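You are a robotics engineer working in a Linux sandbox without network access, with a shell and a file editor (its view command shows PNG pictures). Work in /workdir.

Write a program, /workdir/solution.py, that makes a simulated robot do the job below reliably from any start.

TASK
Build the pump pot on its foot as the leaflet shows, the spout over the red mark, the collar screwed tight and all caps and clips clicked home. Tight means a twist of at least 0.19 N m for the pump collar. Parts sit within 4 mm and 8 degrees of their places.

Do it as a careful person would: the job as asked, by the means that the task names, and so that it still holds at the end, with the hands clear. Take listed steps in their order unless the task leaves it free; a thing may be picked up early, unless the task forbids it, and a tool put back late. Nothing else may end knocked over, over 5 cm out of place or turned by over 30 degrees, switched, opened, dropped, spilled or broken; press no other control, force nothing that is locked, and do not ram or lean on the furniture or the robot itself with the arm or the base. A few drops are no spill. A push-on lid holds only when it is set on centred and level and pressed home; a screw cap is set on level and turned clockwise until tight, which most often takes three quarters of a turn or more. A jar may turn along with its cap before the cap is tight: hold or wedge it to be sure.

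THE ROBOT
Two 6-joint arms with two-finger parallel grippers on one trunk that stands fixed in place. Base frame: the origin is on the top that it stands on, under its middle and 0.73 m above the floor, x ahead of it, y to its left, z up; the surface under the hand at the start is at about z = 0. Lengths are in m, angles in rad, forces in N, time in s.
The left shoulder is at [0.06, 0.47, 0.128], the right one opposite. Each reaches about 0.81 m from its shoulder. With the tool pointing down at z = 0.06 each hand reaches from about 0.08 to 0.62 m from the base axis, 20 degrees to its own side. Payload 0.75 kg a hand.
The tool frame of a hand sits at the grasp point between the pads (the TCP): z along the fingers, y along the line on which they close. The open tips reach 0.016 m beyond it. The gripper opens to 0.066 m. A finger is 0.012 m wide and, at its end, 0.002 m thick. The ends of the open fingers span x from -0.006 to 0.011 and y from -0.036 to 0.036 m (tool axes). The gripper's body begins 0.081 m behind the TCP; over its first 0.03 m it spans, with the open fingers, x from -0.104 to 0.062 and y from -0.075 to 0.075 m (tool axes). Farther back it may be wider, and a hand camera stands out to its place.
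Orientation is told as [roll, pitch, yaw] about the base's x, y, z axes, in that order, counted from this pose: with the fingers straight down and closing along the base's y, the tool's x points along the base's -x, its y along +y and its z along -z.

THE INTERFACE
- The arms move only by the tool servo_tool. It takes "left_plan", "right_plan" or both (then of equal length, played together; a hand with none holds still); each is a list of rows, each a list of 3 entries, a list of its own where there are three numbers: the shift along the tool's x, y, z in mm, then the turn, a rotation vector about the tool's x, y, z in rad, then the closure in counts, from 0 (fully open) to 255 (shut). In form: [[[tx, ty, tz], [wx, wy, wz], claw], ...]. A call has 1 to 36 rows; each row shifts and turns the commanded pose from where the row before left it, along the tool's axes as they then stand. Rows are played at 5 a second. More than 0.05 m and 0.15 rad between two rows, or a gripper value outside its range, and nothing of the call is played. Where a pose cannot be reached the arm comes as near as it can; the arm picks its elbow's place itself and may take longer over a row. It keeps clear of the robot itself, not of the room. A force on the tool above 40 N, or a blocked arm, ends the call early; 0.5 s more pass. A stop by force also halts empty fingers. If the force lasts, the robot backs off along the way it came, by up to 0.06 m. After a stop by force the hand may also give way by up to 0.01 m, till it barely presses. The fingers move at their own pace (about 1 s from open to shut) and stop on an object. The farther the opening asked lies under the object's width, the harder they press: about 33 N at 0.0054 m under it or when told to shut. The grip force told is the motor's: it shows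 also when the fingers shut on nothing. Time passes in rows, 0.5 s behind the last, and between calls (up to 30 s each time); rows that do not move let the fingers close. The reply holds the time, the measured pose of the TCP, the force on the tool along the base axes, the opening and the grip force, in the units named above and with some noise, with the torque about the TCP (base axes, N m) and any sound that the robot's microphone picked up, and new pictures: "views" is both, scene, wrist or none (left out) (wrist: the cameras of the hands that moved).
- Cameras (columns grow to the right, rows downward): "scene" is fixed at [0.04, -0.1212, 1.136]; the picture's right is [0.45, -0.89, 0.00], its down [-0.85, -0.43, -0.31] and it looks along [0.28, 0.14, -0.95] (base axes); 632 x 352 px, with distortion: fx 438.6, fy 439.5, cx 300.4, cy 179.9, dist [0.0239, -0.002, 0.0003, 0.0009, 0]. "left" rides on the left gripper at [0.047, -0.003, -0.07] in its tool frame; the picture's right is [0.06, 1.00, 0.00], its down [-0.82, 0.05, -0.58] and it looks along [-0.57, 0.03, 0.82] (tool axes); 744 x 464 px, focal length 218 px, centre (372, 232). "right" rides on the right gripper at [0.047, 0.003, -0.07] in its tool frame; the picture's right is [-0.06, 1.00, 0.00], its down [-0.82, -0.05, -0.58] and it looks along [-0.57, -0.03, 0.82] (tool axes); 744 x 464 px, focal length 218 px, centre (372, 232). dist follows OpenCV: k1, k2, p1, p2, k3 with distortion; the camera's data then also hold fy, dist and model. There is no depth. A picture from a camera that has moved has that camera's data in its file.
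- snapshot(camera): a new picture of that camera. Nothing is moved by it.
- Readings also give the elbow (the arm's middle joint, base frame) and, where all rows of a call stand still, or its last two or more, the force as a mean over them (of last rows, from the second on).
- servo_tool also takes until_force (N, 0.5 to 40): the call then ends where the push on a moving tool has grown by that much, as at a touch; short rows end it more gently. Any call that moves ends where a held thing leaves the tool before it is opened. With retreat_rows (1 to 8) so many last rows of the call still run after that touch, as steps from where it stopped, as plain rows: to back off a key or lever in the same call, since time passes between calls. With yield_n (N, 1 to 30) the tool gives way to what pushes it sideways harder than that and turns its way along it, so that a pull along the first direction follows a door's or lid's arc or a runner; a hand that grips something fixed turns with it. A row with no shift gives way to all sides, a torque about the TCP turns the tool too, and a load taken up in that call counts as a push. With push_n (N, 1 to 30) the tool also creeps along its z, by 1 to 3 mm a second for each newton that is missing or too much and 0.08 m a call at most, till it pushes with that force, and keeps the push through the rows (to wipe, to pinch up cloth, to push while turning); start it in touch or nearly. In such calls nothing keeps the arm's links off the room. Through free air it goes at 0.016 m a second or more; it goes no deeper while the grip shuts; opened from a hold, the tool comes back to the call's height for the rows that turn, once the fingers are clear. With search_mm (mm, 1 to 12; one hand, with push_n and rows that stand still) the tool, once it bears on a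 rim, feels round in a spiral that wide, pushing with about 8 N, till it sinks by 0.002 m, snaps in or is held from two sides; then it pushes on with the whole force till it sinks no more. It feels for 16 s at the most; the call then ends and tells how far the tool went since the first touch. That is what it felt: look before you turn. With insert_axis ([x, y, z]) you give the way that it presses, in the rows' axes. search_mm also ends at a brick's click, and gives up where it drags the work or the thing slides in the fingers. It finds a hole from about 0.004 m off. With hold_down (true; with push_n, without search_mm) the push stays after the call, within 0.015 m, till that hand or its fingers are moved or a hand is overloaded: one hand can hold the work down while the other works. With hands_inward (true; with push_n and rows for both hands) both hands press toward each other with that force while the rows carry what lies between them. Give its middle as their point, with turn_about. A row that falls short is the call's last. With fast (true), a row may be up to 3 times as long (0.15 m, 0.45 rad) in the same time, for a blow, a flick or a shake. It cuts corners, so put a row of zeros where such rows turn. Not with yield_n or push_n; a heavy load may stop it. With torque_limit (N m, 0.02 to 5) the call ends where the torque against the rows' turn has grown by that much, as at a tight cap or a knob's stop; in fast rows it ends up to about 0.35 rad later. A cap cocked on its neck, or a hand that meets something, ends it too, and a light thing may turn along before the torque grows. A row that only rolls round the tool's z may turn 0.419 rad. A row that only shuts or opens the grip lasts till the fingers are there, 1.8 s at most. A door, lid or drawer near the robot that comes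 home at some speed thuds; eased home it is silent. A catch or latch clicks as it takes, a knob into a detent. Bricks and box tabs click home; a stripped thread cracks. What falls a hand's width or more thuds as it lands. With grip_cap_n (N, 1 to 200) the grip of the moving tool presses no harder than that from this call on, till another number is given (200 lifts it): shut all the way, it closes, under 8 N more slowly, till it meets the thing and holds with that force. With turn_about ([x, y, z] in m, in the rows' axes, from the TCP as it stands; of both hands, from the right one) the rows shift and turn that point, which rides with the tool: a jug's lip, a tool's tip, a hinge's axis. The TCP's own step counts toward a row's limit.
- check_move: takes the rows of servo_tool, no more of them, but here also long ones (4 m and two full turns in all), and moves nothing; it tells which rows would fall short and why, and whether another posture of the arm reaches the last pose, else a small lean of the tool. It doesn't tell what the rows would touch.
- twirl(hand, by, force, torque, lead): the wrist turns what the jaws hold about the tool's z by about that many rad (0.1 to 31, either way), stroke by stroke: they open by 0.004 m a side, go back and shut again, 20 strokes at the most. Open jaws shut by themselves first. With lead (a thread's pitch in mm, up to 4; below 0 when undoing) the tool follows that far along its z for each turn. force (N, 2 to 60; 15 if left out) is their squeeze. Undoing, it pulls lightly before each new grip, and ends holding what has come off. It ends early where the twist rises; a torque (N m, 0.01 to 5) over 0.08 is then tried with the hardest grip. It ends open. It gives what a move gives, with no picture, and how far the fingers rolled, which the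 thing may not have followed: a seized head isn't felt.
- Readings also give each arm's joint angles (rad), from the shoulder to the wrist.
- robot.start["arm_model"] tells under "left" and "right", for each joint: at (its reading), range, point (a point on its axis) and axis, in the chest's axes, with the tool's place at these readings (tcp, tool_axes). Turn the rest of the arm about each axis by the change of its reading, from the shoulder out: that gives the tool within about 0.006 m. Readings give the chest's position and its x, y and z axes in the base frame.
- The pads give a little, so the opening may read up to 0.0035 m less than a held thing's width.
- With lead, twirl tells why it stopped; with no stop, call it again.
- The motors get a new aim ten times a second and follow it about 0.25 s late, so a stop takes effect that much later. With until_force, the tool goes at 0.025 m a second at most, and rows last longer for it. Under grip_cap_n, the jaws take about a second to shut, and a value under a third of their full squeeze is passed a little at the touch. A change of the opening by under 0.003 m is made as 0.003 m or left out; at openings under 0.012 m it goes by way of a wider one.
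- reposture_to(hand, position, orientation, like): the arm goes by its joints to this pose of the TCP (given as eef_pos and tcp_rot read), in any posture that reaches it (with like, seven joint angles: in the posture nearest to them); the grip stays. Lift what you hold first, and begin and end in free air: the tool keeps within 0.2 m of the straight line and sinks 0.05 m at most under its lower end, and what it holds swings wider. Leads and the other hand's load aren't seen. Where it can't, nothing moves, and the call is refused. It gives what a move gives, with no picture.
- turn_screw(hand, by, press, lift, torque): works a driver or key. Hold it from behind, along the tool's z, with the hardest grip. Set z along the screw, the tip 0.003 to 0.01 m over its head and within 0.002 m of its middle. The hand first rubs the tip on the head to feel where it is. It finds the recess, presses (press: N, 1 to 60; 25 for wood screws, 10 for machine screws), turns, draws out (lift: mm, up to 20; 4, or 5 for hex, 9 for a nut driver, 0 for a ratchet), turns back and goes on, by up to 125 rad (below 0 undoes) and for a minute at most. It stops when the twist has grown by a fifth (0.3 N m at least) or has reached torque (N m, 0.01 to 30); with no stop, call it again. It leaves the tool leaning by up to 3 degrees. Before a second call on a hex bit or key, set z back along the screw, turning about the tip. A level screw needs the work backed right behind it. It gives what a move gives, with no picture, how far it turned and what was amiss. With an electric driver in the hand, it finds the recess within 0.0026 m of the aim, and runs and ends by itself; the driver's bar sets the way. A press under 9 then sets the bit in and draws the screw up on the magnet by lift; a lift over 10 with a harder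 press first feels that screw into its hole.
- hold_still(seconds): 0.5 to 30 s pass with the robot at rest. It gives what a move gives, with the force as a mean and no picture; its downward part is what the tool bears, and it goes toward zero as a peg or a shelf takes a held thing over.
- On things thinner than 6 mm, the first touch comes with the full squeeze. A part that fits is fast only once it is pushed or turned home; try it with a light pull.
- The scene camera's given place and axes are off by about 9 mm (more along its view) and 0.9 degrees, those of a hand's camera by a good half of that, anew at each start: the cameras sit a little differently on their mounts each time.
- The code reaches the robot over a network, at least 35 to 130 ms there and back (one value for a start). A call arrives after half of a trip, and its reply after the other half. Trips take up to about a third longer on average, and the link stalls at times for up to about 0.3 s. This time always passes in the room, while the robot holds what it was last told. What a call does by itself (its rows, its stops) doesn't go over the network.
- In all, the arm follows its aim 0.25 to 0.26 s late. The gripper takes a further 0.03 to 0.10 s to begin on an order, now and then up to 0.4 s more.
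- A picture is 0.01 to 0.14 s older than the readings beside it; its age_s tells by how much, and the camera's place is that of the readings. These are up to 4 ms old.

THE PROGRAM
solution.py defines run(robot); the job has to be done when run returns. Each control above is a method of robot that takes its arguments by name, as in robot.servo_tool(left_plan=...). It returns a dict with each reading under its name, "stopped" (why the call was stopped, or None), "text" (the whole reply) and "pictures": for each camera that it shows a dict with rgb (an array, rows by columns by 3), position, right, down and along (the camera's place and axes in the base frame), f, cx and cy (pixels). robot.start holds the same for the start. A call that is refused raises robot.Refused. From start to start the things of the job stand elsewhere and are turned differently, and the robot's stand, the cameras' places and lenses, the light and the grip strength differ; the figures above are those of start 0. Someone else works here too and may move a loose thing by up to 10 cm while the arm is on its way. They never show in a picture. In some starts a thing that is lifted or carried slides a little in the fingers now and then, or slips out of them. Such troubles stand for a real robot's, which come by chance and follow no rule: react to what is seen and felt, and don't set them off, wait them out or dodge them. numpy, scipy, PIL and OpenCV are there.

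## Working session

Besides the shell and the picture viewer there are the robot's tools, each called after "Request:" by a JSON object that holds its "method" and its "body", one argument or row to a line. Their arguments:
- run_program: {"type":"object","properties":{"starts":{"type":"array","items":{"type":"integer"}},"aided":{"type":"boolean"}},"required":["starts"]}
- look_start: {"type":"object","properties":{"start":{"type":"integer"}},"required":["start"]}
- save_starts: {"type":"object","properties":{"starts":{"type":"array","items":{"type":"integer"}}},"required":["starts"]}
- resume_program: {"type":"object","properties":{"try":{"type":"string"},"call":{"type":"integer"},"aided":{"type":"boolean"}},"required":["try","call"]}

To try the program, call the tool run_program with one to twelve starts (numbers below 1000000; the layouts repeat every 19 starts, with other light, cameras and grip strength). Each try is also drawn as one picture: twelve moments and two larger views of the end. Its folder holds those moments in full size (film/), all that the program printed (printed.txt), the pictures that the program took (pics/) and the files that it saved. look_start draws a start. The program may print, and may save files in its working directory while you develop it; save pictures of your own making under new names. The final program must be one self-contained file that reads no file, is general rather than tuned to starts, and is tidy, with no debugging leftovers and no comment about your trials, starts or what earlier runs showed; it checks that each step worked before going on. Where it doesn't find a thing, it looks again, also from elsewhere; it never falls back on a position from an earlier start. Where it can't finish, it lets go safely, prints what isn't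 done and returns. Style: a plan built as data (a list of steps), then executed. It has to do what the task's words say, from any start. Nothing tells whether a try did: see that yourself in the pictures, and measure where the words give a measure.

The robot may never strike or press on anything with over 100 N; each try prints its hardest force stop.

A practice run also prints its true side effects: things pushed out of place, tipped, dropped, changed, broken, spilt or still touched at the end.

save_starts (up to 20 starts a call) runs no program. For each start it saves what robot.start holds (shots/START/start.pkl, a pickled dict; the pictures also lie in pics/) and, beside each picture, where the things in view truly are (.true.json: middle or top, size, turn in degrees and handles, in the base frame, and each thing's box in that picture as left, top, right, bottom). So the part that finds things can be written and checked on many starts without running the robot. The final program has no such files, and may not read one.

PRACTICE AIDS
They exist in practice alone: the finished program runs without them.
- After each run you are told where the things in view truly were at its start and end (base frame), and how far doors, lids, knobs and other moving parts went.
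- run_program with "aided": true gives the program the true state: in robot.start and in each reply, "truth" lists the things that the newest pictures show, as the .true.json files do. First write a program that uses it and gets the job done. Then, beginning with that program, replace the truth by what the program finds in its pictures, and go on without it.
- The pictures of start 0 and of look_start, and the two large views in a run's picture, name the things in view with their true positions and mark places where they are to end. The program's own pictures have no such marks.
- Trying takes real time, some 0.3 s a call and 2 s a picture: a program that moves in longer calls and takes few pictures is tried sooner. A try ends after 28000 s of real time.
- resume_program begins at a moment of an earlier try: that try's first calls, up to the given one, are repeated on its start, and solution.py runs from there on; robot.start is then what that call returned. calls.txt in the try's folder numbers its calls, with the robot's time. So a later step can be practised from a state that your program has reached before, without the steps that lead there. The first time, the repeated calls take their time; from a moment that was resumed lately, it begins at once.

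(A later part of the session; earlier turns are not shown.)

Request:
{"method": "run_program", "body": {
  "starts": [0,1,2,3,4,5,6,7,8,9,11,13],
  "aided": true
}}

```text
start 0: the program ran to its end; ended at 157 s after 98 calls; force stops 0; side effects: none; picture: runs/037_start0/film.png
truly, at the start (base frame, m): turntable foot middle [0.263, 0.023, 0.016], turned -89.0 degrees; ball ring middle [0.125, 0.324, 0.004], turned 134.0 degrees; bottom pan middle [0.254, 0.353, 0.014], turned -90.0 degrees; liner seat middle [0.114, 0.044, 0.012], turned -155.0 degrees; wide glass liner middle [0.387, 0.287, 0.067], turned -78.0 degrees; trim band middle [0.219, 0.516, 0.008], turned -18.0 degrees; neck seal middle [0.149, -0.074, 0.004], turned -174.0 degrees; riser tube middle [0.458, -0.214, 0.015], turned 38.0 degrees; pump bellows middle [0.277, -0.085, 0.014], turned 172.0 degrees; pump spring middle [0.312, -0.395, 0.014], turned -89.0 degrees; push plate middle [0.153, -0.173, 0.014], turned -179.0 degrees; pivot cap middle [0.288, 0.161, 0.008], turned 64.0 degrees; steel jacket middle [0.4, 0.467, 0.054], turned -97.0 degrees; pot shoulder middle [0.255, -0.194, 0.041], turned -88.0 degrees; pouring spout middle [0.269, 0.231, 0.007], turned -138.0 degrees; pump collar middle [0.262, -0.328, 0.011], turned -74.0 degrees
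truly, at the end (base frame, m): turntable foot middle [0.263, 0.023, 0.016], turned -89.0 degrees; ball ring middle [0.125, 0.324, 0.004], turned 134.0 degrees; bottom pan middle [0.254, 0.353, 0.014], turned -90.0 degrees; liner seat middle [0.114, 0.044, 0.012], turned -155.0 degrees; wide glass liner middle [0.387, 0.287, 0.067], turned -78.0 degrees; trim band middle [0.219, 0.516, 0.008], turned -18.0 degrees; neck seal middle [0.149, -0.073, 0.004], turned -170.0 degrees; riser tube middle [0.458, -0.214, 0.015], turned 38.0 degrees; pump bellows middle [0.277, -0.085, 0.014], turned 172.0 degrees; pump spring middle [0.312, -0.395, 0.014], turned -89.0 degrees; push plate middle [0.153, -0.173, 0.014], turned -179.0 degrees; pivot cap middle [0.288, 0.161, 0.008], turned 64.0 degrees; steel jacket middle [0.4, 0.467, 0.054], turned -97.0 degrees; pot shoulder middle [0.255, -0.194, 0.041], turned -88.0 degrees; pouring spout middle [0.269, 0.231, 0.007], turned -138.0 degrees; pump collar middle [0.262, -0.328, 0.011], turned -74.0 degrees
TRIAL trouble 0.0015 the neck seal does not sit right in the hand [0.149, -0.073, 0.004] 0

start 1: the program ran to its end; ended at 160 s after 105 calls; force stops 0; side effects: none; picture: runs/037_start1/film.png
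truly, at the start (base frame, m): turntable foot middle [0.312, 0.067, 0.016], turned -81.0 degrees; ball ring middle [0.159, 0.042, 0.004], turned 76.0 degrees; bottom pan middle [0.146, 0.313, 0.014], turned 157.0 degrees; liner seat middle [0.18, 0.169, 0.012], turned -67.0 degrees; wide glass liner middle [0.363, 0.23, 0.067], turned 179.0 degrees; trim band middle [0.22, 0.516, 0.008], turned 157.0 degrees; neck seal middle [0.166, -0.097, 0.004], turned -69.0 degrees; riser tube middle [0.48, -0.088, 0.017], turned -19.0 degrees; pump bellows middle [0.413, -0.241, 0.014], turned 139.0 degrees; pump spring middle [0.368, -0.056, 0.014], turned 47.0 degrees; push plate middle [0.32, -0.232, 0.014], turned -126.0 degrees; pivot cap middle [0.287, 0.368, 0.008], turned -79.0 degrees; steel jacket middle [0.409, 0.377, 0.054], turned 125.0 degrees; pot shoulder middle [0.229, -0.375, 0.041], turned 137.0 degrees; pouring spout middle [0.07, -0.072, 0.007], turned 136.0 degrees; pump collar middle [0.253, -0.111, 0.011], turned -91.0 degrees
truly, at the end (base frame, m): turntable foot middle [0.312, 0.067, 0.016], turned -81.0 degrees; ball ring middle [0.159, 0.042, 0.004], turned 76.0 degrees; bottom pan middle [0.146, 0.313, 0.014], turned 157.0 degrees; liner seat middle [0.18, 0.169, 0.012], turned -67.0 degrees; wide glass liner middle [0.363, 0.23, 0.067], turned 179.0 degrees; trim band middle [0.22, 0.516, 0.008], turned 157.0 degrees; neck seal middle [0.168, -0.096, 0.004], turned -68.0 degrees; riser tube middle [0.48, -0.088, 0.017], turned -19.0 degrees; pump bellows middle [0.413, -0.241, 0.014], turned 139.0 degrees; pump spring middle [0.368, -0.056, 0.014], turned 47.0 degrees; push plate middle [0.32, -0.232, 0.014], turned -126.0 degrees; pivot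 cap middle [0.287, 0.368, 0.008], turned -79.0 degrees; steel jacket middle [0.409, 0.377, 0.054], turned 125.0 degrees; pot shoulder middle [0.229, -0.375, 0.041], turned 137.0 degrees; pouring spout middle [0.07, -0.072, 0.007], turned 136.0 degrees; pump collar middle [0.253, -0.111, 0.011], turned -91.0 degrees
TRIAL trouble 0.0025 the neck seal does not sit right in the hand [0.168, -0.096, 0.004] 0

start 2: the program ran to its end; ended at 157 s after 96 calls; force stops 0; side effects: none; picture: runs/037_start2/film.png
truly, at the start (base frame, m): turntable foot middle [0.253, 0.091, 0.016], turned -14.0 degrees; ball ring middle [0.096, 0.085, 0.004], turned -63.0 degrees; bottom pan middle [0.222, 0.259, 0.014], turned -98.0 degrees; liner seat middle [0.032, 0.206, 0.012], turned 31.0 degrees; wide glass liner middle [0.381, 0.257, 0.067], turned -98.0 degrees; trim band middle [0.254, 0.464, 0.008], turned -134.0 degrees; neck seal middle [0.463, -0.248, 0.004], turned -78.0 degrees; riser tube middle [0.177, -0.102, 0.015], turned -110.0 degrees; pump bellows middle [0.302, -0.107, 0.014], turned 80.0 degrees; pump spring middle [0.474, -0.144, 0.014], turned -83.0 degrees; push plate middle [0.25, -0.431, 0.014], turned 167.0 degrees; pivot cap middle [0.342, -0.186, 0.008], turned -104.0 degrees; steel jacket middle [0.457, 0.411, 0.054], turned 66.0 degrees; pot shoulder middle [0.24, -0.255, 0.041], turned 169.0 degrees; pouring spout middle [0.075, -0.252, 0.007], turned -42.0 degrees; pump collar middle [0.372, -0.344, 0.011], turned 158.0 degrees
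truly, at the end (base frame, m): turntable foot middle [0.253, 0.091, 0.016], turned -14.0 degrees; ball ring middle [0.096, 0.085, 0.004], turned -63.0 degrees; bottom pan middle [0.222, 0.259, 0.014], turned -98.0 degrees; liner seat middle [0.032, 0.206, 0.012], turned 31.0 degrees; wide glass liner middle [0.381, 0.257, 0.067], turned -98.0 degrees; trim band middle [0.254, 0.464, 0.008], turned -134.0 degrees; neck seal middle [0.463, -0.249, 0.004], turned -78.0 degrees; riser tube middle [0.177, -0.102, 0.015], turned -110.0 degrees; pump bellows middle [0.302, -0.107, 0.014], turned 80.0 degrees; pump spring middle [0.474, -0.144, 0.014], turned -83.0 degrees; push plate middle [0.25, -0.431, 0.014], turned 167.0 degrees; pivot cap middle [0.342, -0.186, 0.008], turned -104.0 degrees; steel jacket middle [0.457, 0.411, 0.054], turned 66.0 degrees; pot shoulder middle [0.24, -0.255, 0.041], turned 169.0 degrees; pouring spout middle [0.075, -0.252, 0.007], turned -42.0 degrees; pump collar middle [0.372, -0.344, 0.011], turned 158.0 degrees
TRIAL trouble 0.004 the neck seal does not sit right in the hand [0.463, -0.249, 0.004] 0

start 3: the program ran to its end; ended at 174 s after 98 calls; force stops 0; side effects: none; picture: runs/037_start3/film.png
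truly, at the start (base frame, m): turntable foot middle [0.345, 0.061, 0.016], turned -87.0 degrees; ball ring middle [0.132, -0.036, 0.004], turned -100.0 degrees; bottom pan middle [0.199, 0.188, 0.014], turned -2.0 degrees; liner seat middle [0.215, 0.059, 0.012], turned -136.0 degrees; wide glass liner middle [0.446, 0.241, 0.067], turned 134.0 degrees; trim band middle [0.264, 0.556, 0.008], turned 96.0 degrees; neck seal middle [0.321, -0.063, 0.004], turned 169.0 degrees; riser tube middle [0.462, -0.164, 0.015], turned 148.0 degrees; pump bellows middle [0.403, -0.247, 0.014], turned -74.0 degrees; pump spring middle [0.162, -0.235, 0.014], turned 26.0 degrees; push plate middle [0.24, -0.314, 0.014], turned 94.0 degrees; pivot cap middle [0.299, 0.157, 0.008], turned 128.0 degrees; steel jacket middle [0.436, 0.397, 0.054], turned -110.0 degrees; pot shoulder middle [0.262, -0.201, 0.041], turned -95.0 degrees; pouring spout middle [0.349, -0.326, 0.007], turned -180.0 degrees; pump collar middle [0.542, -0.311, 0.011], turned 34.0 degrees
truly, at the end (base frame, m): turntable foot middle [0.345, 0.061, 0.016], turned -87.0 degrees; ball ring middle [0.132, -0.036, 0.004], turned -100.0 degrees; bottom pan middle [0.199, 0.188, 0.014], turned -2.0 degrees; liner seat middle [0.215, 0.059, 0.012], turned -136.0 degrees; wide glass liner middle [0.446, 0.241, 0.067], turned 134.0 degrees; trim band middle [0.264, 0.556, 0.008], turned 96.0 degrees; neck seal middle [0.359, -0.026, 0.008], turned 170.0 degrees; riser tube middle [0.462, -0.164, 0.015], turned 148.0 degrees; pump bellows middle [0.403, -0.247, 0.014], turned -74.0 degrees; pump spring middle [0.162, -0.235, 0.014], turned 26.0 degrees; push plate middle [0.24, -0.314, 0.014], turned 94.0 degrees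; steel jacket middle [0.436, 0.397, 0.054], turned -110.0 degrees; pot shoulder middle [0.262, -0.201, 0.041], turned -95.0 degrees; pouring spout middle [0.349, -0.326, 0.007], turned -180.0 degrees; pump collar middle [0.542, -0.311, 0.011], turned 34.0 degrees; press cap middle [0.537, -0.393, 0.007], turned -91.0 degrees
TRIAL trouble 0.0015 the neck seal has shifted in the hand [0.359, -0.026, 0.008] 8

start 4: the program ran to its end; ended at 162 s after 103 calls; force stops 0; side effects: none; picture: runs/037_start4/film.png
truly, at the start (base frame, m): turntable foot middle [0.306, 0.064, 0.016], turned -171.0 degrees; ball ring middle [0.27, 0.192, 0.004], turned -87.0 degrees; bottom pan middle [0.096, 0.285, 0.014], turned -43.0 degrees; liner seat middle [0.493, 0.198, 0.012], turned -4.0 degrees; wide glass liner middle [0.469, 0.305, 0.067], turned 161.0 degrees; trim band middle [0.281, 0.494, 0.008], turned -92.0 degrees; neck seal middle [0.525, -0.314, 0.004], turned -39.0 degrees; riser tube middle [0.52, -0.195, 0.015], turned 101.0 degrees; pump bellows middle [0.365, -0.227, 0.014], turned -162.0 degrees; pump spring middle [0.278, -0.293, 0.014], turned -44.0 degrees; push plate middle [0.421, -0.412, 0.014], turned -93.0 degrees; pivot cap middle [0.302, 0.303, 0.008], turned 48.0 degrees; steel jacket middle [0.46, 0.48, 0.054], turned -97.0 degrees; pot shoulder middle [0.301, -0.105, 0.041], turned -94.0 degrees; pouring spout middle [0.36, 0.225, 0.007], turned 112.0 degrees; pump collar middle [0.22, -0.223, 0.011], turned -78.0 degrees
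truly, at the end (base frame, m): turntable foot middle [0.306, 0.064, 0.016], turned -171.0 degrees; ball ring middle [0.27, 0.192, 0.004], turned -87.0 degrees; bottom pan middle [0.096, 0.285, 0.014], turned -43.0 degrees; liner seat middle [0.493, 0.198, 0.012], turned -4.0 degrees; wide glass liner middle [0.469, 0.305, 0.067], turned 161.0 degrees; trim band middle [0.281, 0.494, 0.008], turned -92.0 degrees; neck seal middle [0.522, -0.315, 0.004], turned -39.0 degrees; riser tube middle [0.52, -0.195, 0.015], turned 101.0 degrees; pump bellows middle [0.365, -0.227, 0.014], turned -162.0 degrees; pump spring middle [0.278, -0.293, 0.014], turned -44.0 degrees; push plate middle [0.421, -0.412, 0.014], turned -93.0 degrees; pivot cap middle [0.302, 0.303, 0.008], turned 48.0 degrees; steel jacket middle [0.46, 0.48, 0.054], turned -97.0 degrees; pot shoulder middle [0.301, -0.105, 0.041], turned -94.0 degrees; pouring spout middle [0.36, 0.225, 0.007], turned 112.0 degrees; pump collar middle [0.22, -0.223, 0.011], turned -78.0 degrees
TRIAL trouble 0.0025 the neck seal does not sit right in the hand [0.522, -0.315, 0.004] 0

start 5: the program ran to its end; ended at 163 s after 96 calls; force stops 0; side effects: none; picture: runs/037_start5/film.png
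truly, at the start (base frame, m): turntable foot middle [0.309, 0.025, 0.016], turned -92.0 degrees; ball ring middle [0.22, 0.17, 0.004], turned 3.0 degrees; bottom pan middle [0.169, 0.311, 0.014], turned 89.0 degrees; liner seat middle [0.401, 0.351, 0.012], turned -81.0 degrees; wide glass liner middle [0.421, 0.222, 0.067], turned 96.0 degrees; trim band middle [0.234, 0.492, 0.008], turned -71.0 degrees; neck seal middle [0.149, 0.064, 0.004], turned -104.0 degrees; riser tube middle [0.118, -0.217, 0.015], turned 143.0 degrees; pump bellows middle [0.236, -0.371, 0.014], turned 59.0 degrees; pump spring middle [0.319, -0.3, 0.014], turned 126.0 degrees; push plate middle [0.132, -0.088, 0.014], turned -39.0 degrees; pivot cap middle [0.362, -0.088, 0.008], turned -172.0 degrees; steel jacket middle [0.506, 0.464, 0.054], turned 4.0 degrees; pot shoulder middle [0.242, -0.197, 0.041], turned -89.0 degrees; pouring spout middle [0.553, -0.21, 0.007], turned -149.0 degrees; pump collar middle [0.4, -0.472, 0.011], turned -65.0 degrees
truly, at the end (base frame, m): turntable foot middle [0.309, 0.025, 0.016], turned -92.0 degrees; ball ring middle [0.22, 0.17, 0.004], turned 3.0 degrees; bottom pan middle [0.169, 0.311, 0.014], turned 89.0 degrees; wide glass liner middle [0.421, 0.222, 0.067], turned 96.0 degrees; trim band middle [0.234, 0.492, 0.008], turned -71.0 degrees; neck seal middle [0.149, 0.066, 0.004], turned -104.0 degrees; riser tube middle [0.118, -0.217, 0.015], turned 143.0 degrees; pump bellows middle [0.236, -0.371, 0.014], turned 59.0 degrees; pump spring middle [0.319, -0.3, 0.014], turned 126.0 degrees; push plate middle [0.132, -0.088, 0.014], turned -39.0 degrees; pivot cap middle [0.362, -0.088, 0.008], turned -172.0 degrees; steel jacket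 middle [0.506, 0.464, 0.054], turned 4.0 degrees; pot shoulder middle [0.242, -0.197, 0.041], turned -89.0 degrees; pouring spout middle [0.553, -0.21, 0.007], turned -149.0 degrees; pump collar middle [0.4, -0.472, 0.011], turned -65.0 degrees; press cap middle [0.446, -0.252, 0.007], turned -105.0 degrees
TRIAL trouble 0.004 the neck seal does not sit right in the hand [0.149, 0.066, 0.004] 0

start 6: the program ran to its end; ended at 165 s after 101 calls; force stops 0; side effects: none; picture: runs/037_start6/film.png
truly, at the start (base frame, m): turntable foot middle [0.317, 0.06, 0.016], turned -90.0 degrees; ball ring middle [0.137, 0.059, 0.004], turned -48.0 degrees; bottom pan middle [0.293, 0.31, 0.014], turned -90.0 degrees; liner seat middle [0.302, 0.195, 0.012], turned 154.0 degrees; wide glass liner middle [0.456, 0.262, 0.067], turned -13.0 degrees; trim band middle [0.263, 0.457, 0.008], turned 180.0 degrees; neck seal middle [0.32, -0.086, 0.004], turned -144.0 degrees; riser tube middle [0.133, -0.226, 0.015], turned 138.0 degrees; pump bellows middle [0.52, -0.215, 0.014], turned -57.0 degrees; pump spring middle [0.313, -0.276, 0.014], turned 145.0 degrees; push plate middle [0.32, -0.176, 0.014], turned -129.0 degrees; pivot cap middle [0.186, 0.24, 0.008], turned 52.0 degrees; steel jacket middle [0.481, 0.478, 0.054], turned -42.0 degrees; pot shoulder middle [0.449, -0.46, 0.041], turned -140.0 degrees; pouring spout middle [0.217, -0.216, 0.007], turned 78.0 degrees; pump collar middle [0.494, -0.318, 0.011], turned 153.0 degrees
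truly, at the end (base frame, m): turntable foot middle [0.317, 0.06, 0.016], turned -90.0 degrees; ball ring middle [0.137, 0.059, 0.004], turned -48.0 degrees; bottom pan middle [0.293, 0.31, 0.014], turned -90.0 degrees; liner seat middle [0.302, 0.195, 0.012], turned 154.0 degrees; wide glass liner middle [0.456, 0.262, 0.067], turned -13.0 degrees; trim band middle [0.263, 0.457, 0.008], turned 180.0 degrees; neck seal middle [0.319, -0.086, 0.004], turned -141.0 degrees; riser tube middle [0.133, -0.226, 0.015], turned 138.0 degrees; pump bellows middle [0.52, -0.215, 0.014], turned -57.0 degrees; pump spring middle [0.313, -0.276, 0.014], turned 145.0 degrees; push plate middle [0.32, -0.176, 0.014], turned -129.0 degrees; steel jacket middle [0.481, 0.478, 0.054], turned -42.0 degrees; pot shoulder middle [0.449, -0.46, 0.041], turned -140.0 degrees; pouring spout middle [0.217, -0.216, 0.007], turned 78.0 degrees; pump collar middle [0.494, -0.318, 0.011], turned 153.0 degrees; press cap middle [0.145, -0.133, 0.007], turned -166.0 degrees
TRIAL trouble 0.0015 the neck seal does not sit right in the hand [0.319, -0.086, 0.004] 0

start 7: the program ran to its end; ended at 162 s after 96 calls; force stops 0; side effects: none; picture: runs/037_start7/film.png
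truly, at the start (base frame, m): turntable foot middle [0.344, 0.195, 0.016], turned 76.0 degrees; ball ring middle [0.161, 0.215, 0.004], turned 123.0 degrees; bottom pan middle [0.292, 0.386, 0.014], turned 93.0 degrees; liner seat middle [0.477, 0.298, 0.012], turned -1.0 degrees; wide glass liner middle [0.455, 0.433, 0.067], turned 147.0 degrees; trim band middle [0.139, 0.631, 0.008], turned 74.0 degrees; neck seal middle [0.132, -0.281, 0.004], turned -40.0 degrees; riser tube middle [0.38, -0.143, 0.015], turned -170.0 degrees; pump bellows middle [0.355, -0.21, 0.014], turned 141.0 degrees; pump spring middle [0.482, -0.183, 0.014], turned -43.0 degrees; push plate middle [0.449, -0.062, 0.014], turned -29.0 degrees; pivot cap middle [0.092, 0.181, 0.008], turned -143.0 degrees; steel jacket middle [0.488, 0.577, 0.054], turned -104.0 degrees; pot shoulder middle [0.178, -0.037, 0.041], turned -160.0 degrees; pouring spout middle [0.186, 0.082, 0.007], turned -79.0 degrees; pump collar middle [0.317, -0.337, 0.011], turned 75.0 degrees
truly, at the end (base frame, m): turntable foot middle [0.344, 0.195, 0.016], turned 76.0 degrees; ball ring middle [0.161, 0.215, 0.004], turned 123.0 degrees; bottom pan middle [0.292, 0.386, 0.014], turned 93.0 degrees; liner seat middle [0.477, 0.298, 0.012], turned -1.0 degrees; wide glass liner middle [0.455, 0.433, 0.067], turned 147.0 degrees; trim band middle [0.139, 0.631, 0.008], turned 74.0 degrees; neck seal middle [0.132, -0.281, 0.004], turned -42.0 degrees; riser tube middle [0.38, -0.143, 0.015], turned -170.0 degrees; pump bellows middle [0.355, -0.21, 0.014], turned 141.0 degrees; pump spring middle [0.482, -0.183, 0.014], turned -43.0 degrees; push plate middle [0.449, -0.062, 0.014], turned -29.0 degrees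; pivot cap middle [0.092, 0.181, 0.008], turned -143.0 degrees; steel jacket middle [0.488, 0.577, 0.054], turned -104.0 degrees; pot shoulder middle [0.178, -0.037, 0.041], turned -160.0 degrees; pouring spout middle [0.186, 0.082, 0.007], turned -79.0 degrees; pump collar middle [0.317, -0.337, 0.011], turned 75.0 degrees
TRIAL trouble 0.0025 the neck seal does not sit right in the hand [0.132, -0.281, 0.004] 0

start 8: the program ran to its end; ended at 219 s after 150 calls; force stops 0; side effects: none; picture: runs/037_start8/film.png
truly, at the start (base frame, m): turntable foot middle [0.349, -0.029, 0.016], turned -1.0 degrees; ball ring middle [0.204, 0.101, 0.004], turned -93.0 degrees; bottom pan middle [0.221, 0.222, 0.014], turned -98.0 degrees; liner seat middle [0.4, 0.093, 0.012], turned -89.0 degrees; wide glass liner middle [0.439, 0.211, 0.067], turned -81.0 degrees; trim band middle [0.247, 0.42, 0.008], turned -77.0 degrees; neck seal middle [0.128, 0.01, 0.004], turned -81.0 degrees; riser tube middle [0.472, -0.215, 0.014], turned 108.0 degrees; pump bellows middle [0.587, -0.343, 0.014], turned -119.0 degrees; pump spring middle [0.548, -0.482, 0.014], turned 163.0 degrees; push plate middle [0.208, -0.077, 0.014], turned -45.0 degrees; pivot cap middle [0.243, 0.008, 0.008], turned 139.0 degrees; steel jacket middle [0.442, 0.367, 0.054], turned -170.0 degrees; pot shoulder middle [0.126, -0.256, 0.041], turned -3.0 degrees; pouring spout middle [0.261, -0.406, 0.007], turned -144.0 degrees; pump collar middle [0.306, -0.289, 0.011], turned 57.0 degrees
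truly, at the end (base frame, m): turntable foot middle [0.349, -0.029, 0.016], turned -1.0 degrees; ball ring middle [0.204, 0.101, 0.004], turned -93.0 degrees; bottom pan middle [0.221, 0.222, 0.014], turned -98.0 degrees; liner seat middle [0.4, 0.093, 0.012], turned -89.0 degrees; wide glass liner middle [0.44, 0.211, 0.067], turned -81.0 degrees; trim band middle [0.247, 0.42, 0.008], turned -77.0 degrees; neck seal middle [0.437, 0.212, 0.131], turned -90.0 degrees; riser tube middle [0.472, -0.215, 0.014], turned 108.0 degrees; pump bellows middle [0.587, -0.343, 0.014], turned -119.0 degrees; pump spring middle [0.548, -0.482, 0.014], turned 163.0 degrees; steel jacket middle [0.442, 0.367, 0.054], turned -170.0 degrees; pot shoulder middle [0.126, -0.256, 0.041], turned -3.0 degrees; pouring spout middle [0.261, -0.406, 0.007], turned -144.0 degrees; pump collar middle [0.306, -0.289, 0.011], turned 57.0 degrees; press cap middle [0.448, -0.335, 0.007], turned -97.0 degrees; carrying handle middle [0.499, 0.006, 0.072], turned -100.0 degrees
TRIAL trouble 0.004 the neck seal does not sit in its place [0.435, 0.213, 0.131] 34
TRIAL trouble 0.004 the neck seal does not sit right in the hand [0.437, 0.212, 0.131] 28

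start 9: the program ran to its end; ended at 156 s after 99 calls; force stops 0; side effects: none; picture: runs/037_start9/film.png
truly, at the start (base frame, m): turntable foot middle [0.295, 0.113, 0.016], turned -93.0 degrees; ball ring middle [0.222, 0.235, 0.004], turned 62.0 degrees; bottom pan middle [0.243, 0.36, 0.014], turned -90.0 degrees; liner seat middle [0.408, 0.242, 0.012], turned -93.0 degrees; wide glass liner middle [0.388, 0.351, 0.067], turned -81.0 degrees; trim band middle [0.228, 0.528, 0.008], turned -117.0 degrees; neck seal middle [0.128, 0.042, 0.004], turned 121.0 degrees; riser tube middle [0.348, 0.244, 0.014], turned -108.0 degrees; pump bellows middle [0.076, -0.316, 0.014], turned 170.0 degrees; pump spring middle [0.313, -0.324, 0.014], turned 42.0 degrees; push plate middle [0.444, -0.149, 0.014], turned 101.0 degrees; pivot cap middle [0.115, 0.286, 0.008], turned -34.0 degrees; steel jacket middle [0.443, 0.516, 0.054], turned 88.0 degrees; pot shoulder middle [0.254, -0.187, 0.041], turned -105.0 degrees; pouring spout middle [0.097, -0.208, 0.007], turned 77.0 degrees; pump collar middle [0.409, -0.265, 0.011], turned -156.0 degrees
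truly, at the end (base frame, m): turntable foot middle [0.295, 0.113, 0.016], turned -93.0 degrees; ball ring middle [0.222, 0.235, 0.004], turned 62.0 degrees; bottom pan middle [0.243, 0.36, 0.014], turned -90.0 degrees; liner seat middle [0.408, 0.242, 0.012], turned -93.0 degrees; wide glass liner middle [0.388, 0.351, 0.067], turned -81.0 degrees; trim band middle [0.228, 0.528, 0.008], turned -117.0 degrees; neck seal middle [0.126, 0.046, 0.004], turned 120.0 degrees; riser tube middle [0.348, 0.244, 0.014], turned -108.0 degrees; pump bellows middle [0.076, -0.316, 0.014], turned 170.0 degrees; pump spring middle [0.313, -0.324, 0.014], turned 42.0 degrees; push plate middle [0.444, -0.149, 0.014], turned 101.0 degrees; steel jacket middle [0.443, 0.516, 0.054], turned 88.0 degrees; pot shoulder middle [0.254, -0.187, 0.041], turned -105.0 degrees; pouring spout middle [0.097, -0.208, 0.007], turned 77.0 degrees; pump collar middle [0.409, -0.265, 0.011], turned -156.0 degrees; press cap middle [0.258, -0.053, 0.007], turned -2.0 degrees
TRIAL trouble 0.0015 the neck seal does not sit right in the hand [0.126, 0.046, 0.004] 0

start 11: the program ran to its end; ended at 153 s after 97 calls; force stops 0; side effects: none; picture: runs/037_start11/film.png
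truly, at the start (base frame, m): turntable foot middle [0.343, -0.028, 0.016], turned -77.0 degrees; ball ring middle [0.192, -0.006, 0.004], turned 68.0 degrees; bottom pan middle [0.259, 0.173, 0.014], turned -83.0 degrees; liner seat middle [0.505, 0.155, 0.012], turned 1.0 degrees; wide glass liner middle [0.398, 0.245, 0.067], turned -94.0 degrees; trim band middle [0.225, 0.385, 0.008], turned -92.0 degrees; neck seal middle [0.359, -0.155, 0.004], turned 81.0 degrees; riser tube middle [0.21, -0.168, 0.015], turned 73.0 degrees; pump bellows middle [0.235, -0.451, 0.014], turned -56.0 degrees; pump spring middle [0.371, -0.273, 0.014], turned -42.0 degrees; push plate middle [0.57, -0.47, 0.014], turned 83.0 degrees; pivot cap middle [0.416, 0.104, 0.008], turned 78.0 degrees; steel jacket middle [0.547, 0.275, 0.054], turned 173.0 degrees; pot shoulder middle [0.21, -0.288, 0.041], turned -4.0 degrees; pouring spout middle [0.43, -0.385, 0.007], turned -174.0 degrees; pump collar middle [0.447, -0.29, 0.011], turned -82.0 degrees
truly, at the end (base frame, m): turntable foot middle [0.343, -0.028, 0.016], turned -77.0 degrees; ball ring middle [0.192, -0.006, 0.004], turned 68.0 degrees; bottom pan middle [0.259, 0.173, 0.014], turned -83.0 degrees; liner seat middle [0.505, 0.155, 0.012], turned 1.0 degrees; wide glass liner middle [0.398, 0.245, 0.067], turned -94.0 degrees; trim band middle [0.225, 0.385, 0.008], turned -92.0 degrees; neck seal middle [0.359, -0.16, 0.004], turned 79.0 degrees; riser tube middle [0.21, -0.168, 0.015], turned 73.0 degrees; pump bellows middle [0.235, -0.451, 0.014], turned -56.0 degrees; pump spring middle [0.371, -0.273, 0.014], turned -42.0 degrees; push plate middle [0.57, -0.47, 0.014], turned 83.0 degrees; pivot cap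 middle [0.416, 0.104, 0.008], turned 78.0 degrees; steel jacket middle [0.547, 0.275, 0.054], turned 173.0 degrees; pot shoulder middle [0.21, -0.288, 0.041], turned -4.0 degrees; pouring spout middle [0.43, -0.385, 0.007], turned -174.0 degrees; pump collar middle [0.447, -0.29, 0.011], turned -82.0 degrees
TRIAL trouble 0.004 the neck seal does not sit right in the hand [0.359, -0.16, 0.004] 0

start 13: the program ran to its end; ended at 155 s after 95 calls; force stops 0; side effects: none; picture: runs/037_start13/film.png
truly, at the start (base frame, m): turntable foot middle [0.248, -0.066, 0.016], turned -68.0 degrees; ball ring middle [0.304, 0.241, 0.004], turned 172.0 degrees; bottom pan middle [0.272, 0.105, 0.014], turned -77.0 degrees; liner seat middle [0.457, 0.118, 0.012], turned 154.0 degrees; wide glass liner middle [0.432, 0.247, 0.067], turned -90.0 degrees; trim band middle [0.345, 0.422, 0.008], turned 90.0 degrees; neck seal middle [0.315, -0.426, 0.004], turned 29.0 degrees; riser tube middle [0.412, -0.297, 0.015], turned 22.0 degrees; pump bellows middle [0.1, -0.178, 0.014], turned 174.0 degrees; pump spring middle [0.176, -0.229, 0.014], turned -39.0 degrees; push plate middle [0.399, -0.551, 0.014], turned 69.0 degrees; pivot cap middle [0.194, 0.221, 0.008], turned 39.0 degrees; steel jacket middle [0.543, 0.416, 0.054], turned 23.0 degrees; pot shoulder middle [0.287, -0.28, 0.041], turned -95.0 degrees; pouring spout middle [0.19, -0.44, 0.007], turned -119.0 degrees; pump collar middle [0.493, -0.534, 0.011], turned 82.0 degrees
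truly, at the end (base frame, m): turntable foot middle [0.248, -0.066, 0.016], turned -68.0 degrees; ball ring middle [0.304, 0.241, 0.004], turned 172.0 degrees; bottom pan middle [0.272, 0.105, 0.014], turned -77.0 degrees; liner seat middle [0.457, 0.118, 0.012], turned 154.0 degrees; wide glass liner middle [0.432, 0.247, 0.067], turned -90.0 degrees; trim band middle [0.345, 0.422, 0.008], turned 90.0 degrees; neck seal middle [0.314, -0.427, 0.004], turned 26.0 degrees; riser tube middle [0.412, -0.297, 0.015], turned 22.0 degrees; pump bellows middle [0.1, -0.178, 0.014], turned 174.0 degrees; pump spring middle [0.176, -0.229, 0.014], turned -39.0 degrees; push plate middle [0.399, -0.551, 0.014], turned 69.0 degrees; pivot cap middle [0.194, 0.221, 0.008], turned 39.0 degrees; steel jacket middle [0.543, 0.416, 0.054], turned 23.0 degrees; pot shoulder middle [0.287, -0.28, 0.041], turned -95.0 degrees; pouring spout middle [0.19, -0.44, 0.007], turned -119.0 degrees; pump collar middle [0.493, -0.534, 0.011], turned 82.0 degrees
TRIAL trouble 0.0025 the neck seal does not sit right in the hand [0.314, -0.427, 0.004] 0
```

```bash
cd /workdir; for s in 0 2 3 5 7 8; do echo == $s; grep -A60 "===== 1" runs/037_start$s/log.txt | grep "jaws\|>>\|fit take\|fit sight\|settle" | head -16 | cut -c1-170; done; python ms.py 037_start0:neckseal 037_start2:neckseal 037_start8:neckseal; cat ms.py
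```

```text
== 0
[63 120] jaws left 65.9
[72 131] settle [ 0.6 -0.5 -2.2] 0.5°
[77 136] settle [ 0.7  0.3 -0.3] 0.3°
[78 136] jaws left 54.1
[83 141] fit take neck seal hand m0.15 c0.09 n415 moved [ 1.   0.3 -0.1]° [ 0.2 -0.6  0.4]mm mid [146.2 -75.5  45.6] tilt 1.0 true [148. -74.   4.] 0 -172.0
[83 141] fit take neck seal hand m0.20 c0.14 n416 moved [ 0.6 14.9 -0.3]° [-4.7 -0.1  1.7]mm mid [146.7 -80.   45.6] tilt 14.7 true [148. -74.   4.] 0 -172.0
[83 141] fit take neck seal hand m0.19 c0.15 n439 moved [-1.   0.5 -0.2]° [4.9 0.5 5.9]mm mid [147.4 -73.7  39.7] tilt 34.1 true [148. -74.   4.] 0 -172.0
[83 141] fit take neck seal hand m0.18 c0.13 n446 moved [-0.3 -1.8  0. ]° [4.  0.  3.6]mm mid [146.9 -73.6  41.8] tilt 25.0 true [148. -74.   4.] 0 -172.0
[83 141] fit take neck seal hand m0.15 c0.10 n434 moved [ 0.2 -0.9 -0. ]° [-0.3  0.   2.8]mm mid [146.8 -77.2  43.5] tilt 12.6 true [148. -74.   4.] 0 -172.0
[83 141] fit take neck seal hand m0.20 c0.15 n417 moved [ 0.7 17.8 -0.4]° [-3.8 -0.1  0.9]mm mid [146.7 -78.9  46.2] tilt 17.5 true [148. -74.   4.] 0 -172.0
[83 141] fit take neck seal hand m0.21 c0.14 n414 moved [ 0.2  4.5 -0.2]° [-4.9  0.4  3.7]mm mid [147.2 -80.7  43.8] tilt 15.6 true [148. -74.   4.] 0 -172.0
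[83 141] fit take neck seal hand m0.19 c0.14 n420 moved [ 1.3 -5.9 -0.6]° [-3.8 -0.1  1.5]mm mid [146.7 -79.   45.7] tilt 16.8 true [148. -74.   4.] 0 -172.0
[83 141] fit take neck seal hand m0.21 c0.13 n426 moved [ -0.1 -13.9   0. ]° [-5.1 -0.2 -1. ]mm mid [146.7 -79.5  48.4] tilt 20.1 true [148. -74.   4.] 0 -172.0
[83 141] fit take neck seal hand m0.18 c0.13 n437 moved [-0.8 -7.5  0.3]° [ 2.5  0.3 -2.5]mm mid [148.6 -72.9  47.9] tilt 34.2 true [148. -74.   4.] 0 -172.0
[83 141] fit take neck seal hand m0.20 c0.12 n444 moved [ 0.6  9.5 -0.4]° [-2.5 -0.  -3.5]mm mid [147.7 -76.8  50. ] tilt 21.7 true [148. -74.   4.] 0 -172.0
[83 141] fit take neck seal hand m0.20 c0.15 n416 moved [ 1.2 14.4 -0.6]° [-5.7 -0.1  1.6]mm mid [147.  -81.   45.9] tilt 15.1 true [148. -74.   4.] 0 -172.0
== 2
[63 122] jaws right 66.0
[68 128] settle [-1.   0.8  1. ] 0.8°
[75 134] settle [-1.   0.1 -0.9] 0.3°
[76 135] jaws right 48.4
[81 140] fit take neck seal hand m0.09 c0.20 n513 moved [ 0.  -0.1  0. ]° [-0.9  0.2 -0.4]mm mid [ 470.5 -259.8   47.8] tilt 1.2 true [ 463. -250.    4.] 0 -78.0
[81 140] fit take neck seal hand m0.10 c0.20 n511 moved [ -1.8 -10.   -0.6]° [-0.9  0.6  0.7]mm mid [ 471.  -259.6   47. ] tilt 10.9 true [ 463. -250.    4.] 0 -78.0
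[81 140] fit take neck seal hand m0.10 c0.15 n514 moved [0.5 5.7 0.2]° [-0.3  0.4  0.5]mm mid [ 470.7 -259.6   47.6] tilt 29.6 true [ 463. -250.    4.] 0 -78.0
[81 140] fit take neck seal hand m0.10 c0.20 n521 moved [0.3 2.1 0.1]° [ 0.6  0.1 -0.9]mm mid [ 470.  -259.2   49. ] tilt 21.8 true [ 463. -250.    4.] 0 -78.0
[81 140] fit take neck seal hand m0.10 c0.21 n516 moved [-0.7 -5.5 -0.4]° [-0.1  0.4  0.5]mm mid [ 470.5 -259.2   47.4] tilt 17.8 true [ 463. -250.    4.] 0 -78.0
[81 140] fit take neck seal hand m0.10 c0.19 n511 moved [-1.4 -5.3 -0.5]° [-1.5  0.7  0.6]mm mid [ 471.2 -260.    46.8] tilt 6.3 true [ 463. -250.    4.] 0 -78.0
[81 140] fit take neck seal hand m0.09 c0.22 n504 moved [-0.5 -4.8 -0.1]° [-0.7  0.2 -0.9]mm mid [ 470.4 -259.6   48.3] tilt 5.8 true [ 463. -250.    4.] 0 -78.0
[81 140] fit take neck seal hand m0.16 c0.23 n474 moved [-1.9 11.8  0.3]° [2.3 1.2 2.5]mm mid [ 469.  -255.1   45.7] tilt 33.9 true [ 463. -250.    4.] 0 -78.0
[81 140] fit take neck seal hand m0.16 c0.30 n463 moved [-0.1  9.8 -0. ]° [3.9 0.4 6.1]mm mid [ 466.9 -253.2   42.7] tilt 43.2 true [ 463. -250.    4.] 0 -78.0
[81 140] fit take neck seal hand m0.20 c0.32 n510 moved [-3.8 15.8 -0.7]° [3.1 0.1 4.4]mm mid [ 468.5 -255.1   44.7] tilt 37.7 true [ 463. -250.    4.] 0 -78.0
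[81 140] fit take neck seal hand m0.12 c0.21 n545 moved [1.2 0.  0.3]° [ 3.  -0.5 -1.2]mm mid [ 468.6 -257.    49.9] tilt 18.0 true [ 463. -250.    4.] 0 -78.0
[81 140] fit take neck seal hand m0.10 c0.19 n522 moved [-1.1 -6.8 -0.3]° [-0.9  0.4 -1.2]mm mid [ 471.1 -260.    48.8] tilt 10.5 true [ 463. -250.    4.] 0 -78.0
== 3
[63 124] jaws left 66.0
[68 132] settle [-1.1  0.4 -0.2] 0.4°
[72 136] settle [-0.5 -0.1  1. ] 0.2°
[73 137] jaws left 54.3
[78 142] fit take neck seal hand m0.71 c0.97 n478 moved [-0.  -1.9  0. ]° [-1.7 -0.4  1.6]mm mid [317.2 -64.2  34.3] tilt 0.5 true [320. -63.  35.] 1 168.0
[78 142] fit take neck seal hand m0.70 c0.97 n478 moved [-0. -2.  0.]° [-1.7 -0.4  1.7]mm mid [317.3 -64.2  34.2] tilt 0.4 true [320. -63.  35.] 1 168.0
[81 148] fit sight neck seal hand m0.25 c0.00 n474 moved [ 0.1 -1.8  0. ]° [-0.7 -0.1  0.5]mm mid [443.1 239.2 154.3] tilt 1.8 true [359. -26.   8.] 8 170.0
[81 148] fit sight neck seal hand m0.27 c0.00 n522 moved [ -0.2 -27.9  -0.3]° [-0.8  0.4 -2.6]mm mid [444.4 239.3 158.8] tilt 27.6 true [359. -26.   8.] 8 170.0
[81 148] fit sight neck seal hand m0.30 c0.00 n522 moved [ 0.5 -8.4  0. ]° [ 1.6  0.3 -1.4]mm mid [443.1 239.7 158.2] tilt 42.5 true [359. -26.   8.] 8 170.0
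[81 148] fit sight neck seal hand m0.29 c0.00 n518 moved [  0.4 -13.   -0.1]° [ 0.3  0.5 -1.4]mm mid [444.1 239.4 158. ] tilt 35.6 true [359. -26.   8.] 8 170.0
[81 148] fit sight neck seal hand m0.29 c0.00 n525 moved [  2.2 -21.3   0.5]° [ 0.9  0.  -3. ]mm mid [442.9 239.4 159.2] tilt 32.6 true [359. -26.   8.] 8 170.0
[81 148] fit sight neck seal hand m0.27 c0.00 n520 moved [  0.9 -24.1  -0.2]° [-1.4  0.5 -3.8]mm mid [444.6 239.2 159.9] tilt 23.9 true [359. -26.   8.] 8 170.0
[81 148] fit sight neck seal hand m0.25 c0.00 n480 moved [  2.3 -17.3  -0.2]° [-0.7  0.   1.1]mm mid [443.5 239.  153.9] tilt 6.3 true [359. -26.   8.] 8 170.0
[81 148] fit sight neck seal hand m0.26 c0.00 n488 moved [-1.6 11.4  1.8]° [ 3.7 -0.8  4.1]mm mid [436.9 241.8 149.4] tilt 34.6 true [359. -26.   8.] 8 170.0
[81 148] fit sight neck seal hand m0.28 c0.00 n409 moved [ 1.7 16.7 -2.4]° [-2.3  0.   6.5]mm mid [441.5 239.9 148.9] tilt 51.4 true [359. -26.   8.] 8 170.0
[81 148] fit sight neck seal hand m0.31 c0.00 n495 moved [-1.6 13.9 -0.1]° [-0.9  0.6 -0.6]mm mid [443.5 243.2 155.9] tilt 37.8 true [359. -26.   8.] 8 170.0
== 5
[63 122] jaws left 65.9
[68 129] settle [ 0.9 -0.1 -0.2] 0.5°
[74 134] settle [ 0.6  0.6 -0.5] 0.1°
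[75 140] jaws left 52.2
[80 145] fit take neck seal hand m0.15 c0.22 n484 moved [ 0.3 -1.   0. ]° [-0.7 -1.  -0.1]mm mid [146.2  66.9  44.9] tilt 0.4 true [149.  66.   4.] 0 -103.0
[80 145] fit take neck seal hand m0.13 c0.20 n488 moved [  1.3 -14.6   0.3]° [-0.7 -0.4  0.1]mm mid [146.8  66.5  44.8] tilt 13.9 true [149.  66.   4.] 0 -103.0
[80 145] fit take neck seal hand m0.14 c0.21 n506 moved [0.7 4.1 0.4]° [ 0.5 -0.6 -0.7]mm mid [146.4  67.2  45.9] tilt 29.5 true [149.  66.   4.] 0 -103.0
[80 145] fit take neck seal hand m0.14 c0.20 n494 moved [1.6 3.2 0.4]° [-0.6 -0.3 -0. ]mm mid [146.9  66.5  45. ] tilt 19.0 true [149.  66.   4.] 0 -103.0
[80 145] fit take neck seal hand m0.13 c0.19 n503 moved [  1.9 -10.2   0.6]° [-0.4 -0.6 -1.7]mm mid [146.6  66.5  46.7] tilt 21.0 true [149.  66.   4.] 0 -103.0
[80 145] fit take neck seal hand m0.15 c0.20 n507 moved [  1.3 -14.    0.2]° [-0.6 -0.7 -0.5]mm mid [146.4  66.6  45.4] tilt 13.3 true [149.  66.   4.] 0 -103.0
[80 145] fit take neck seal hand m0.19 c0.30 n447 moved [ 1.9  5.8 -0.4]° [ 2.4 -0.4  6.2]mm mid [145.7  70.6  38.6] tilt 18.1 true [149.  66.   4.] 0 -103.0
[80 145] fit take neck seal hand m0.22 c0.36 n451 moved [ 0.4  5.4 -0.1]° [4.4 0.  8.8]mm mid [145.5  73.1  36.1] tilt 29.1 true [149.  66.   4.] 0 -103.0
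[80 145] fit take neck seal hand m0.21 c0.27 n407 moved [ 0.8 19.2 -0.8]° [-3.7 -0.   4.2]mm mid [147.3  66.   41. ] tilt 54.4 true [149.  66.   4.] 0 -103.0
[80 145] fit take neck seal hand m0.28 c0.36 n492 moved [ -2.4 -11.4   0.1]° [3.2 0.1 5.3]mm mid [147.6  70.9  39.7] tilt 38.1 true [149.  66.   4.] 0 -103.0
[80 145] fit take neck seal hand m0.18 c0.23 n526 moved [ -0.  -12.5   0.2]° [-1.4 -0.6  3.7]mm mid [147.5  66.1  41. ] tilt 23.6 true [149.  66.   4.] 0 -103.0
[80 145] fit take neck seal hand m0.14 c0.19 n490 moved [  1.5 -15.9   0.4]° [-1.1 -0.6  1.5]mm mid [147.   66.1  43.4] tilt 16.1 true [149.  66.   4.] 0 -103.0
== 7
[63 123] jaws right 66.0
[68 130] settle [-0.1 -0.3  1.2] 0.7°
[73 135] settle [-0.2  0.2  0.1] 0.6°
[74 136] jaws right 53.0
[79 141] fit take neck seal hand m0.08 c0.21 n494 moved [ 0.1 -0.7 -0. ]° [-0.7  0.2 -0.1]mm mid [ 131.4 -283.4   52.8] tilt 0.5 true [ 132. -282.    4.] 0 -42.0
[79 141] fit take neck seal hand m0.10 c0.20 n462 moved [ 1.2 -7.6  0.1]° [-3.5  0.   3.1]mm mid [ 132.5 -280.4   49.6] tilt 7.5 true [ 132. -282.    4.] 0 -42.0
[79 141] fit take neck seal hand m0.11 c0.22 n463 moved [ 0.8 -0.7  0.4]° [ 1.  -0.5  1.9]mm mid [ 132.1 -283.7   51.2] tilt 34.9 true [ 132. -282.    4.] 0 -42.0
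[79 141] fit take neck seal hand m0.11 c0.21 n461 moved [ 0.5 -7.6  0.2]° [ 0.3 -0.4  0.4]mm mid [ 132.1 -283.3   52.6] tilt 30.4 true [ 132. -282.    4.] 0 -42.0
[79 141] fit take neck seal hand m0.12 c0.22 n453 moved [0.5 1.5 0.1]° [0.1 0.1 4.9]mm mid [ 131.5 -283.8   47.8] tilt 9.8 true [ 132. -282.    4.] 0 -42.0
[79 141] fit take neck seal hand m0.10 c0.21 n465 moved [ 0.5 -5.4  0. ]° [-3.5  0.   3.4]mm mid [ 132.4 -280.5   49.4] tilt 5.3 true [ 132. -282.    4.] 0 -42.0
[79 141] fit take neck seal hand m0.15 c0.20 n423 moved [ 1.5 11.7 -0.4]° [ 1.7 -0.1  5.2]mm mid [ 130.9 -286.8   47.8] tilt 23.3 true [ 132. -282.    4.] 0 -42.0
[79 141] fit take neck seal hand m0.18 c0.30 n444 moved [-2.  11.2  1. ]° [ 4.8 -0.1  6. ]mm mid [ 129.8 -290.1   47.2] tilt 34.4 true [ 132. -282.    4.] 0 -42.0
[79 141] fit take neck seal hand m0.15 c0.27 n439 moved [-1.6  8.2  1. ]° [ 1.4 -0.1  6.2]mm mid [ 130.6 -287.2   47.3] tilt 42.8 true [ 132. -282.    4.] 0 -42.0
[79 141] fit take neck seal hand m0.20 c0.31 n467 moved [-1.4 -9.2  0.2]° [2.4 0.5 0.6]mm mid [ 128.8 -285.6   52.4] tilt 36.8 true [ 132. -282.    4.] 0 -42.0
[79 141] fit take neck seal hand m0.15 c0.23 n443 moved [ 3.  18.9 -1. ]° [ 1.6 -0.5  3.7]mm mid [ 130.5 -286.4   49.2] tilt 25.9 true [ 132. -282.    4.] 0 -42.0
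[79 141] fit take neck seal hand m0.11 c0.20 n469 moved [ 1.  -0.6 -0. ]° [-2.7 -0.7  2.3]mm mid [ 132.6 -281.6   50.4] tilt 6.0 true [ 132. -282.    4.] 0 -42.0
== 8
[63 119] jaws left 65.9
[68 126] settle [ 1.5 -0.   0.2] 0.6°
[73 131] settle [ 0.2  0.5 -1. ] 0.2°
[74 132] jaws left 51.2
[79 136] fit take neck seal hand m0.57 c0.97 n471 moved [ 2. -4.  0.]° [-0.9  0.4  2.9]mm mid [134.6  12.2  40. ] tilt 2.9 true [128.  13.  44.] 1 -81.0
[79 136] fit take neck seal hand m0.61 c0.97 n473 moved [ 2.9 -5.8  0.1]° [-1.1  0.7  3.9]mm mid [134.9  12.   39.1] tilt 5.0 true [128.  13.  44.] 1 -81.0
[82 142] fit sight neck seal hand m0.53 c0.82 n468 moved [1.7 2.2 0.1]° [ 0.4 -0.8  3.2]mm mid [442.7 214.  154.7] tilt 2.4 true [437. 212. 157.] 3 -82.0
[82 142] fit sight neck seal hand m0.65 c0.96 n464 moved [ 5.1 -5.6  0.4]° [0.7 0.8 6.3]mm mid [444.1 213.8 151.8] tilt 8.5 true [437. 212. 157.] 3 -82.0
[82 142] fit sight glass liner  m0.67 c0.90 n302 moved [-1.   0.7 -0. ]° [-0.5 -0.6  0.1]mm mid [445.  214.1  66.5] tilt 1.0 true [439. 211.  67.] 0 -81.0
[88 148] settle [-0.7 -0.3  0.5] 0.4°
[100 157] jaws left 59.0
3
import sys,glob,cv2,numpy as np
# ms.py RUN:pattern ... -> v/a.png  (first match of each)
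fs=[]
for a in sys.argv[1:]:
    r,p=a.split(':');fs+=sorted(glob.glob('runs/%s/fits/*%s*.jpg'%(r,p)))[:1]
ims=[cv2.resize(cv2.imread(f),(300,300)) for f in fs[:30]];c=min(len(ims),5)
while len(ims)%c: ims.append(np.zeros_like(ims[0]))
cv2.imwrite('v/a.png',np.vstack([np.hstack(ims[i:i+c]) for i in range(0,len(ims),c)]));print(len(fs))
```

```bash
cd /workdir; cp src_bak4/* src/; grep -H '!!' runs/036_start{20,27,31,37,38,53}/log.txt runs/035_start*/log.txt | grep -v BUILT | sed 's/runs.//;s/.log.txt//' | cut -c1-140
```

```text
036_start20:[108 173] !! fit bottom pan: the bottom pan is not where it was
036_start27:[495 625] !! fit trim band: the trim band does not sit in its place
036_start27:[1112 1394] !! fit collar: the collar does not sit right in the hand
036_start27:[1540 1932] !! fit handle: the handle has shifted in the hand
036_start53:[1006 1394] !! fit spring: the spring is not where it was
036_start53:[1666 2139] !! fit handle: the handle does not go into its place
035_start19:[312 411] !! fit steel jacket: the steel jacket is not where it was
035_start19:[443 571] !! fit trim band: the trim band does not sit right in the hand
035_start21:[559 695] !! fit shoulder: the shoulder is not where it was
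035_start21:[1003 1230] !! fit collar: the right arm cannot reach that far
035_start22:[472 632] !! fit shoulder: something near the shoulder has been moved
035_start25:[631 791] !! fit spout: the right arm cannot reach that far
035_start28:[205 269] !! fit liner seat: the fingers do not get round the liner seat
035_start28:[269 342] !! fit glass liner: the glass liner is not where it was
035_start29:[136 208] !! fit bottom pan: the bottom pan is not where it was
035_start29:[463 590] !! fit neck seal: no hand can take the neck seal
035_start30:[351 492] !! fit steel jacket: the right arm cannot reach that far
035_start32:[389 510] !! fit steel jacket: the steel jacket is not where it was
035_start32:[553 712] !! fit neck seal: the pot is not where it was
035_start32:[565 730] !! fit neck seal: the right arm cannot go that way
035_start32:[566 730] !! fit neck seal: the right arm cannot go that way
035_start32:[596 772] !! fit neck seal: the neck seal does not sit in its place
035_start32:[664 882] !! fit neck seal: the neck seal is nowhere to be seen
035_start32:[664 882] !! GAVE UP 8 fit neck seal
035_start34:[749 997] !! fit spout: the left arm cannot reach that far
035_start34:[865 1138] !! fit spout: the right arm was stopped: stopped in row 11 (right hand): the force on the tool passed its limit at 40
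035_start34:[916 1198] !! fit spout: the pot is not where it was
035_start35:[441 563] !! fit trim band: the trim band does not sit right in the hand
035_start35:[708 910] !! fit spout: something near the spout has been moved
035_start36:[284 401] !! fit steel jacket: the steel jacket is not where it was
035_start36:[814 1089] !! fit spout: the right arm cannot reach that far
035_start36:[1023 1300] !! fit spout: the spout does not go into its place
035_start36:[1218 1507] !! fit spout: the spout does not go into its place
035_start36:[1308 1626] !! fit spout: no hand can take the spout
035_start36:[1312 1642] !! fit spout: no hand can take the spout
035_start36:[1312 1642] !! GAVE UP 11 fit spout
```

```bash
cd /workdir && ./lg 036_start27 470 500 | cut -c1-170 | head -40; echo ....; ./lg 036_start27 1090 1113 | head -20; echo ...; ./lg 036_start27 1515 1545 | head -30
```

```text
[484 606] lower 4 [0.2 0.1 0.1] F [-2.6 4.2 -0.8]
[489 611] check_home trim band m0.63 c0.87 n103 moved [-0. -0.2 0. ]° [0.2 -0.1 0.2]mm mid [355.4 -17.9 52.2] tilt 0.2 true [349. -21. 145.] 10 72.0
[492 618] check_home trim band m0.40 c0.29 n320 moved [-0.2 0.1 0. ]° [0.1 -0.2 -0.3]mm mid [355.2 -17.9 51.7] tilt 0.2 true [349. -21. 145.] 10 72.0
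[495 625] check_home trim band m0.39 c0.23 n431 moved [0.3 0.1 0. ]° [0.2 0.2 -0.1]mm mid [355.3 -17.5 51.9] tilt 0.3 true [349. -21. 145.] 10 72.0
[495 625] !! trim band: the trim band does not sit in its place
[495 625] next_move trim band right w3 cost 1.6 pitch 15 stop None
....
[1091 1375] MOVED pump collar [0.306, -0.289, 0.011] [0.31, -0.302, 0.011]
[1096 1380] take collar hand m0.20 c0.66 n429 moved [0.1 1.6 -0. ]° [-0.3 0.1 0.6]mm mid [310.3 -292.7 54.3] tilt 1.2 true [306. -309. 55.] 2 71.0
[1108 1390] lower 4 [-0. 1.1 0.5] F [0.4 0.5 1.9]
[1112 1394] !! collar: the collar does not sit right in the hand
...
[1517 1890] take handle hand m0.56 c0.89 n318 moved [0.1 0.5 0.7]° [-0.5 0.3 0.3]mm mid [495.8 11.7 123.2] tilt 4.7
[1522 1901] sight handle hand m0.65 c0.59 n321 moved [-1.1 -0.9 0.3]° [-0.4 0.1 -2.1]mm mid [352.9 -68. 260.2] tilt 2.2
[1527 1918] put_down handle hand m0.36 c0.85 n258 moved [-1.1 -1. -0.3]° [-0.1 0.8 -0.8]mm mid [132.9 -13.3 107. ] tilt 0.2
[1535 1928] lower 3 [1.2 -1.1 -0.3] F [1. -1.8 6.8]
[1540 1932] put_down handle m0.71 c0.85 n240 moved [-0.3 -0.3 0.3]° [0. -1.2 0.5]mm mid [135.2 -15.6 64.5] tilt 0.5
[1540 1932] !! handle: the handle has shifted in the hand
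[1540 1932] next_move handle right w12 cost 2.7 pitch 50 stop None
[1543 1935] approach handle m0.75 c0.87 n230 moved [-0.3 -0.4 -0. ]° [0.4 -0. 0.5]mm mid [135.7 -15.6 65. ] tilt 1.0
```

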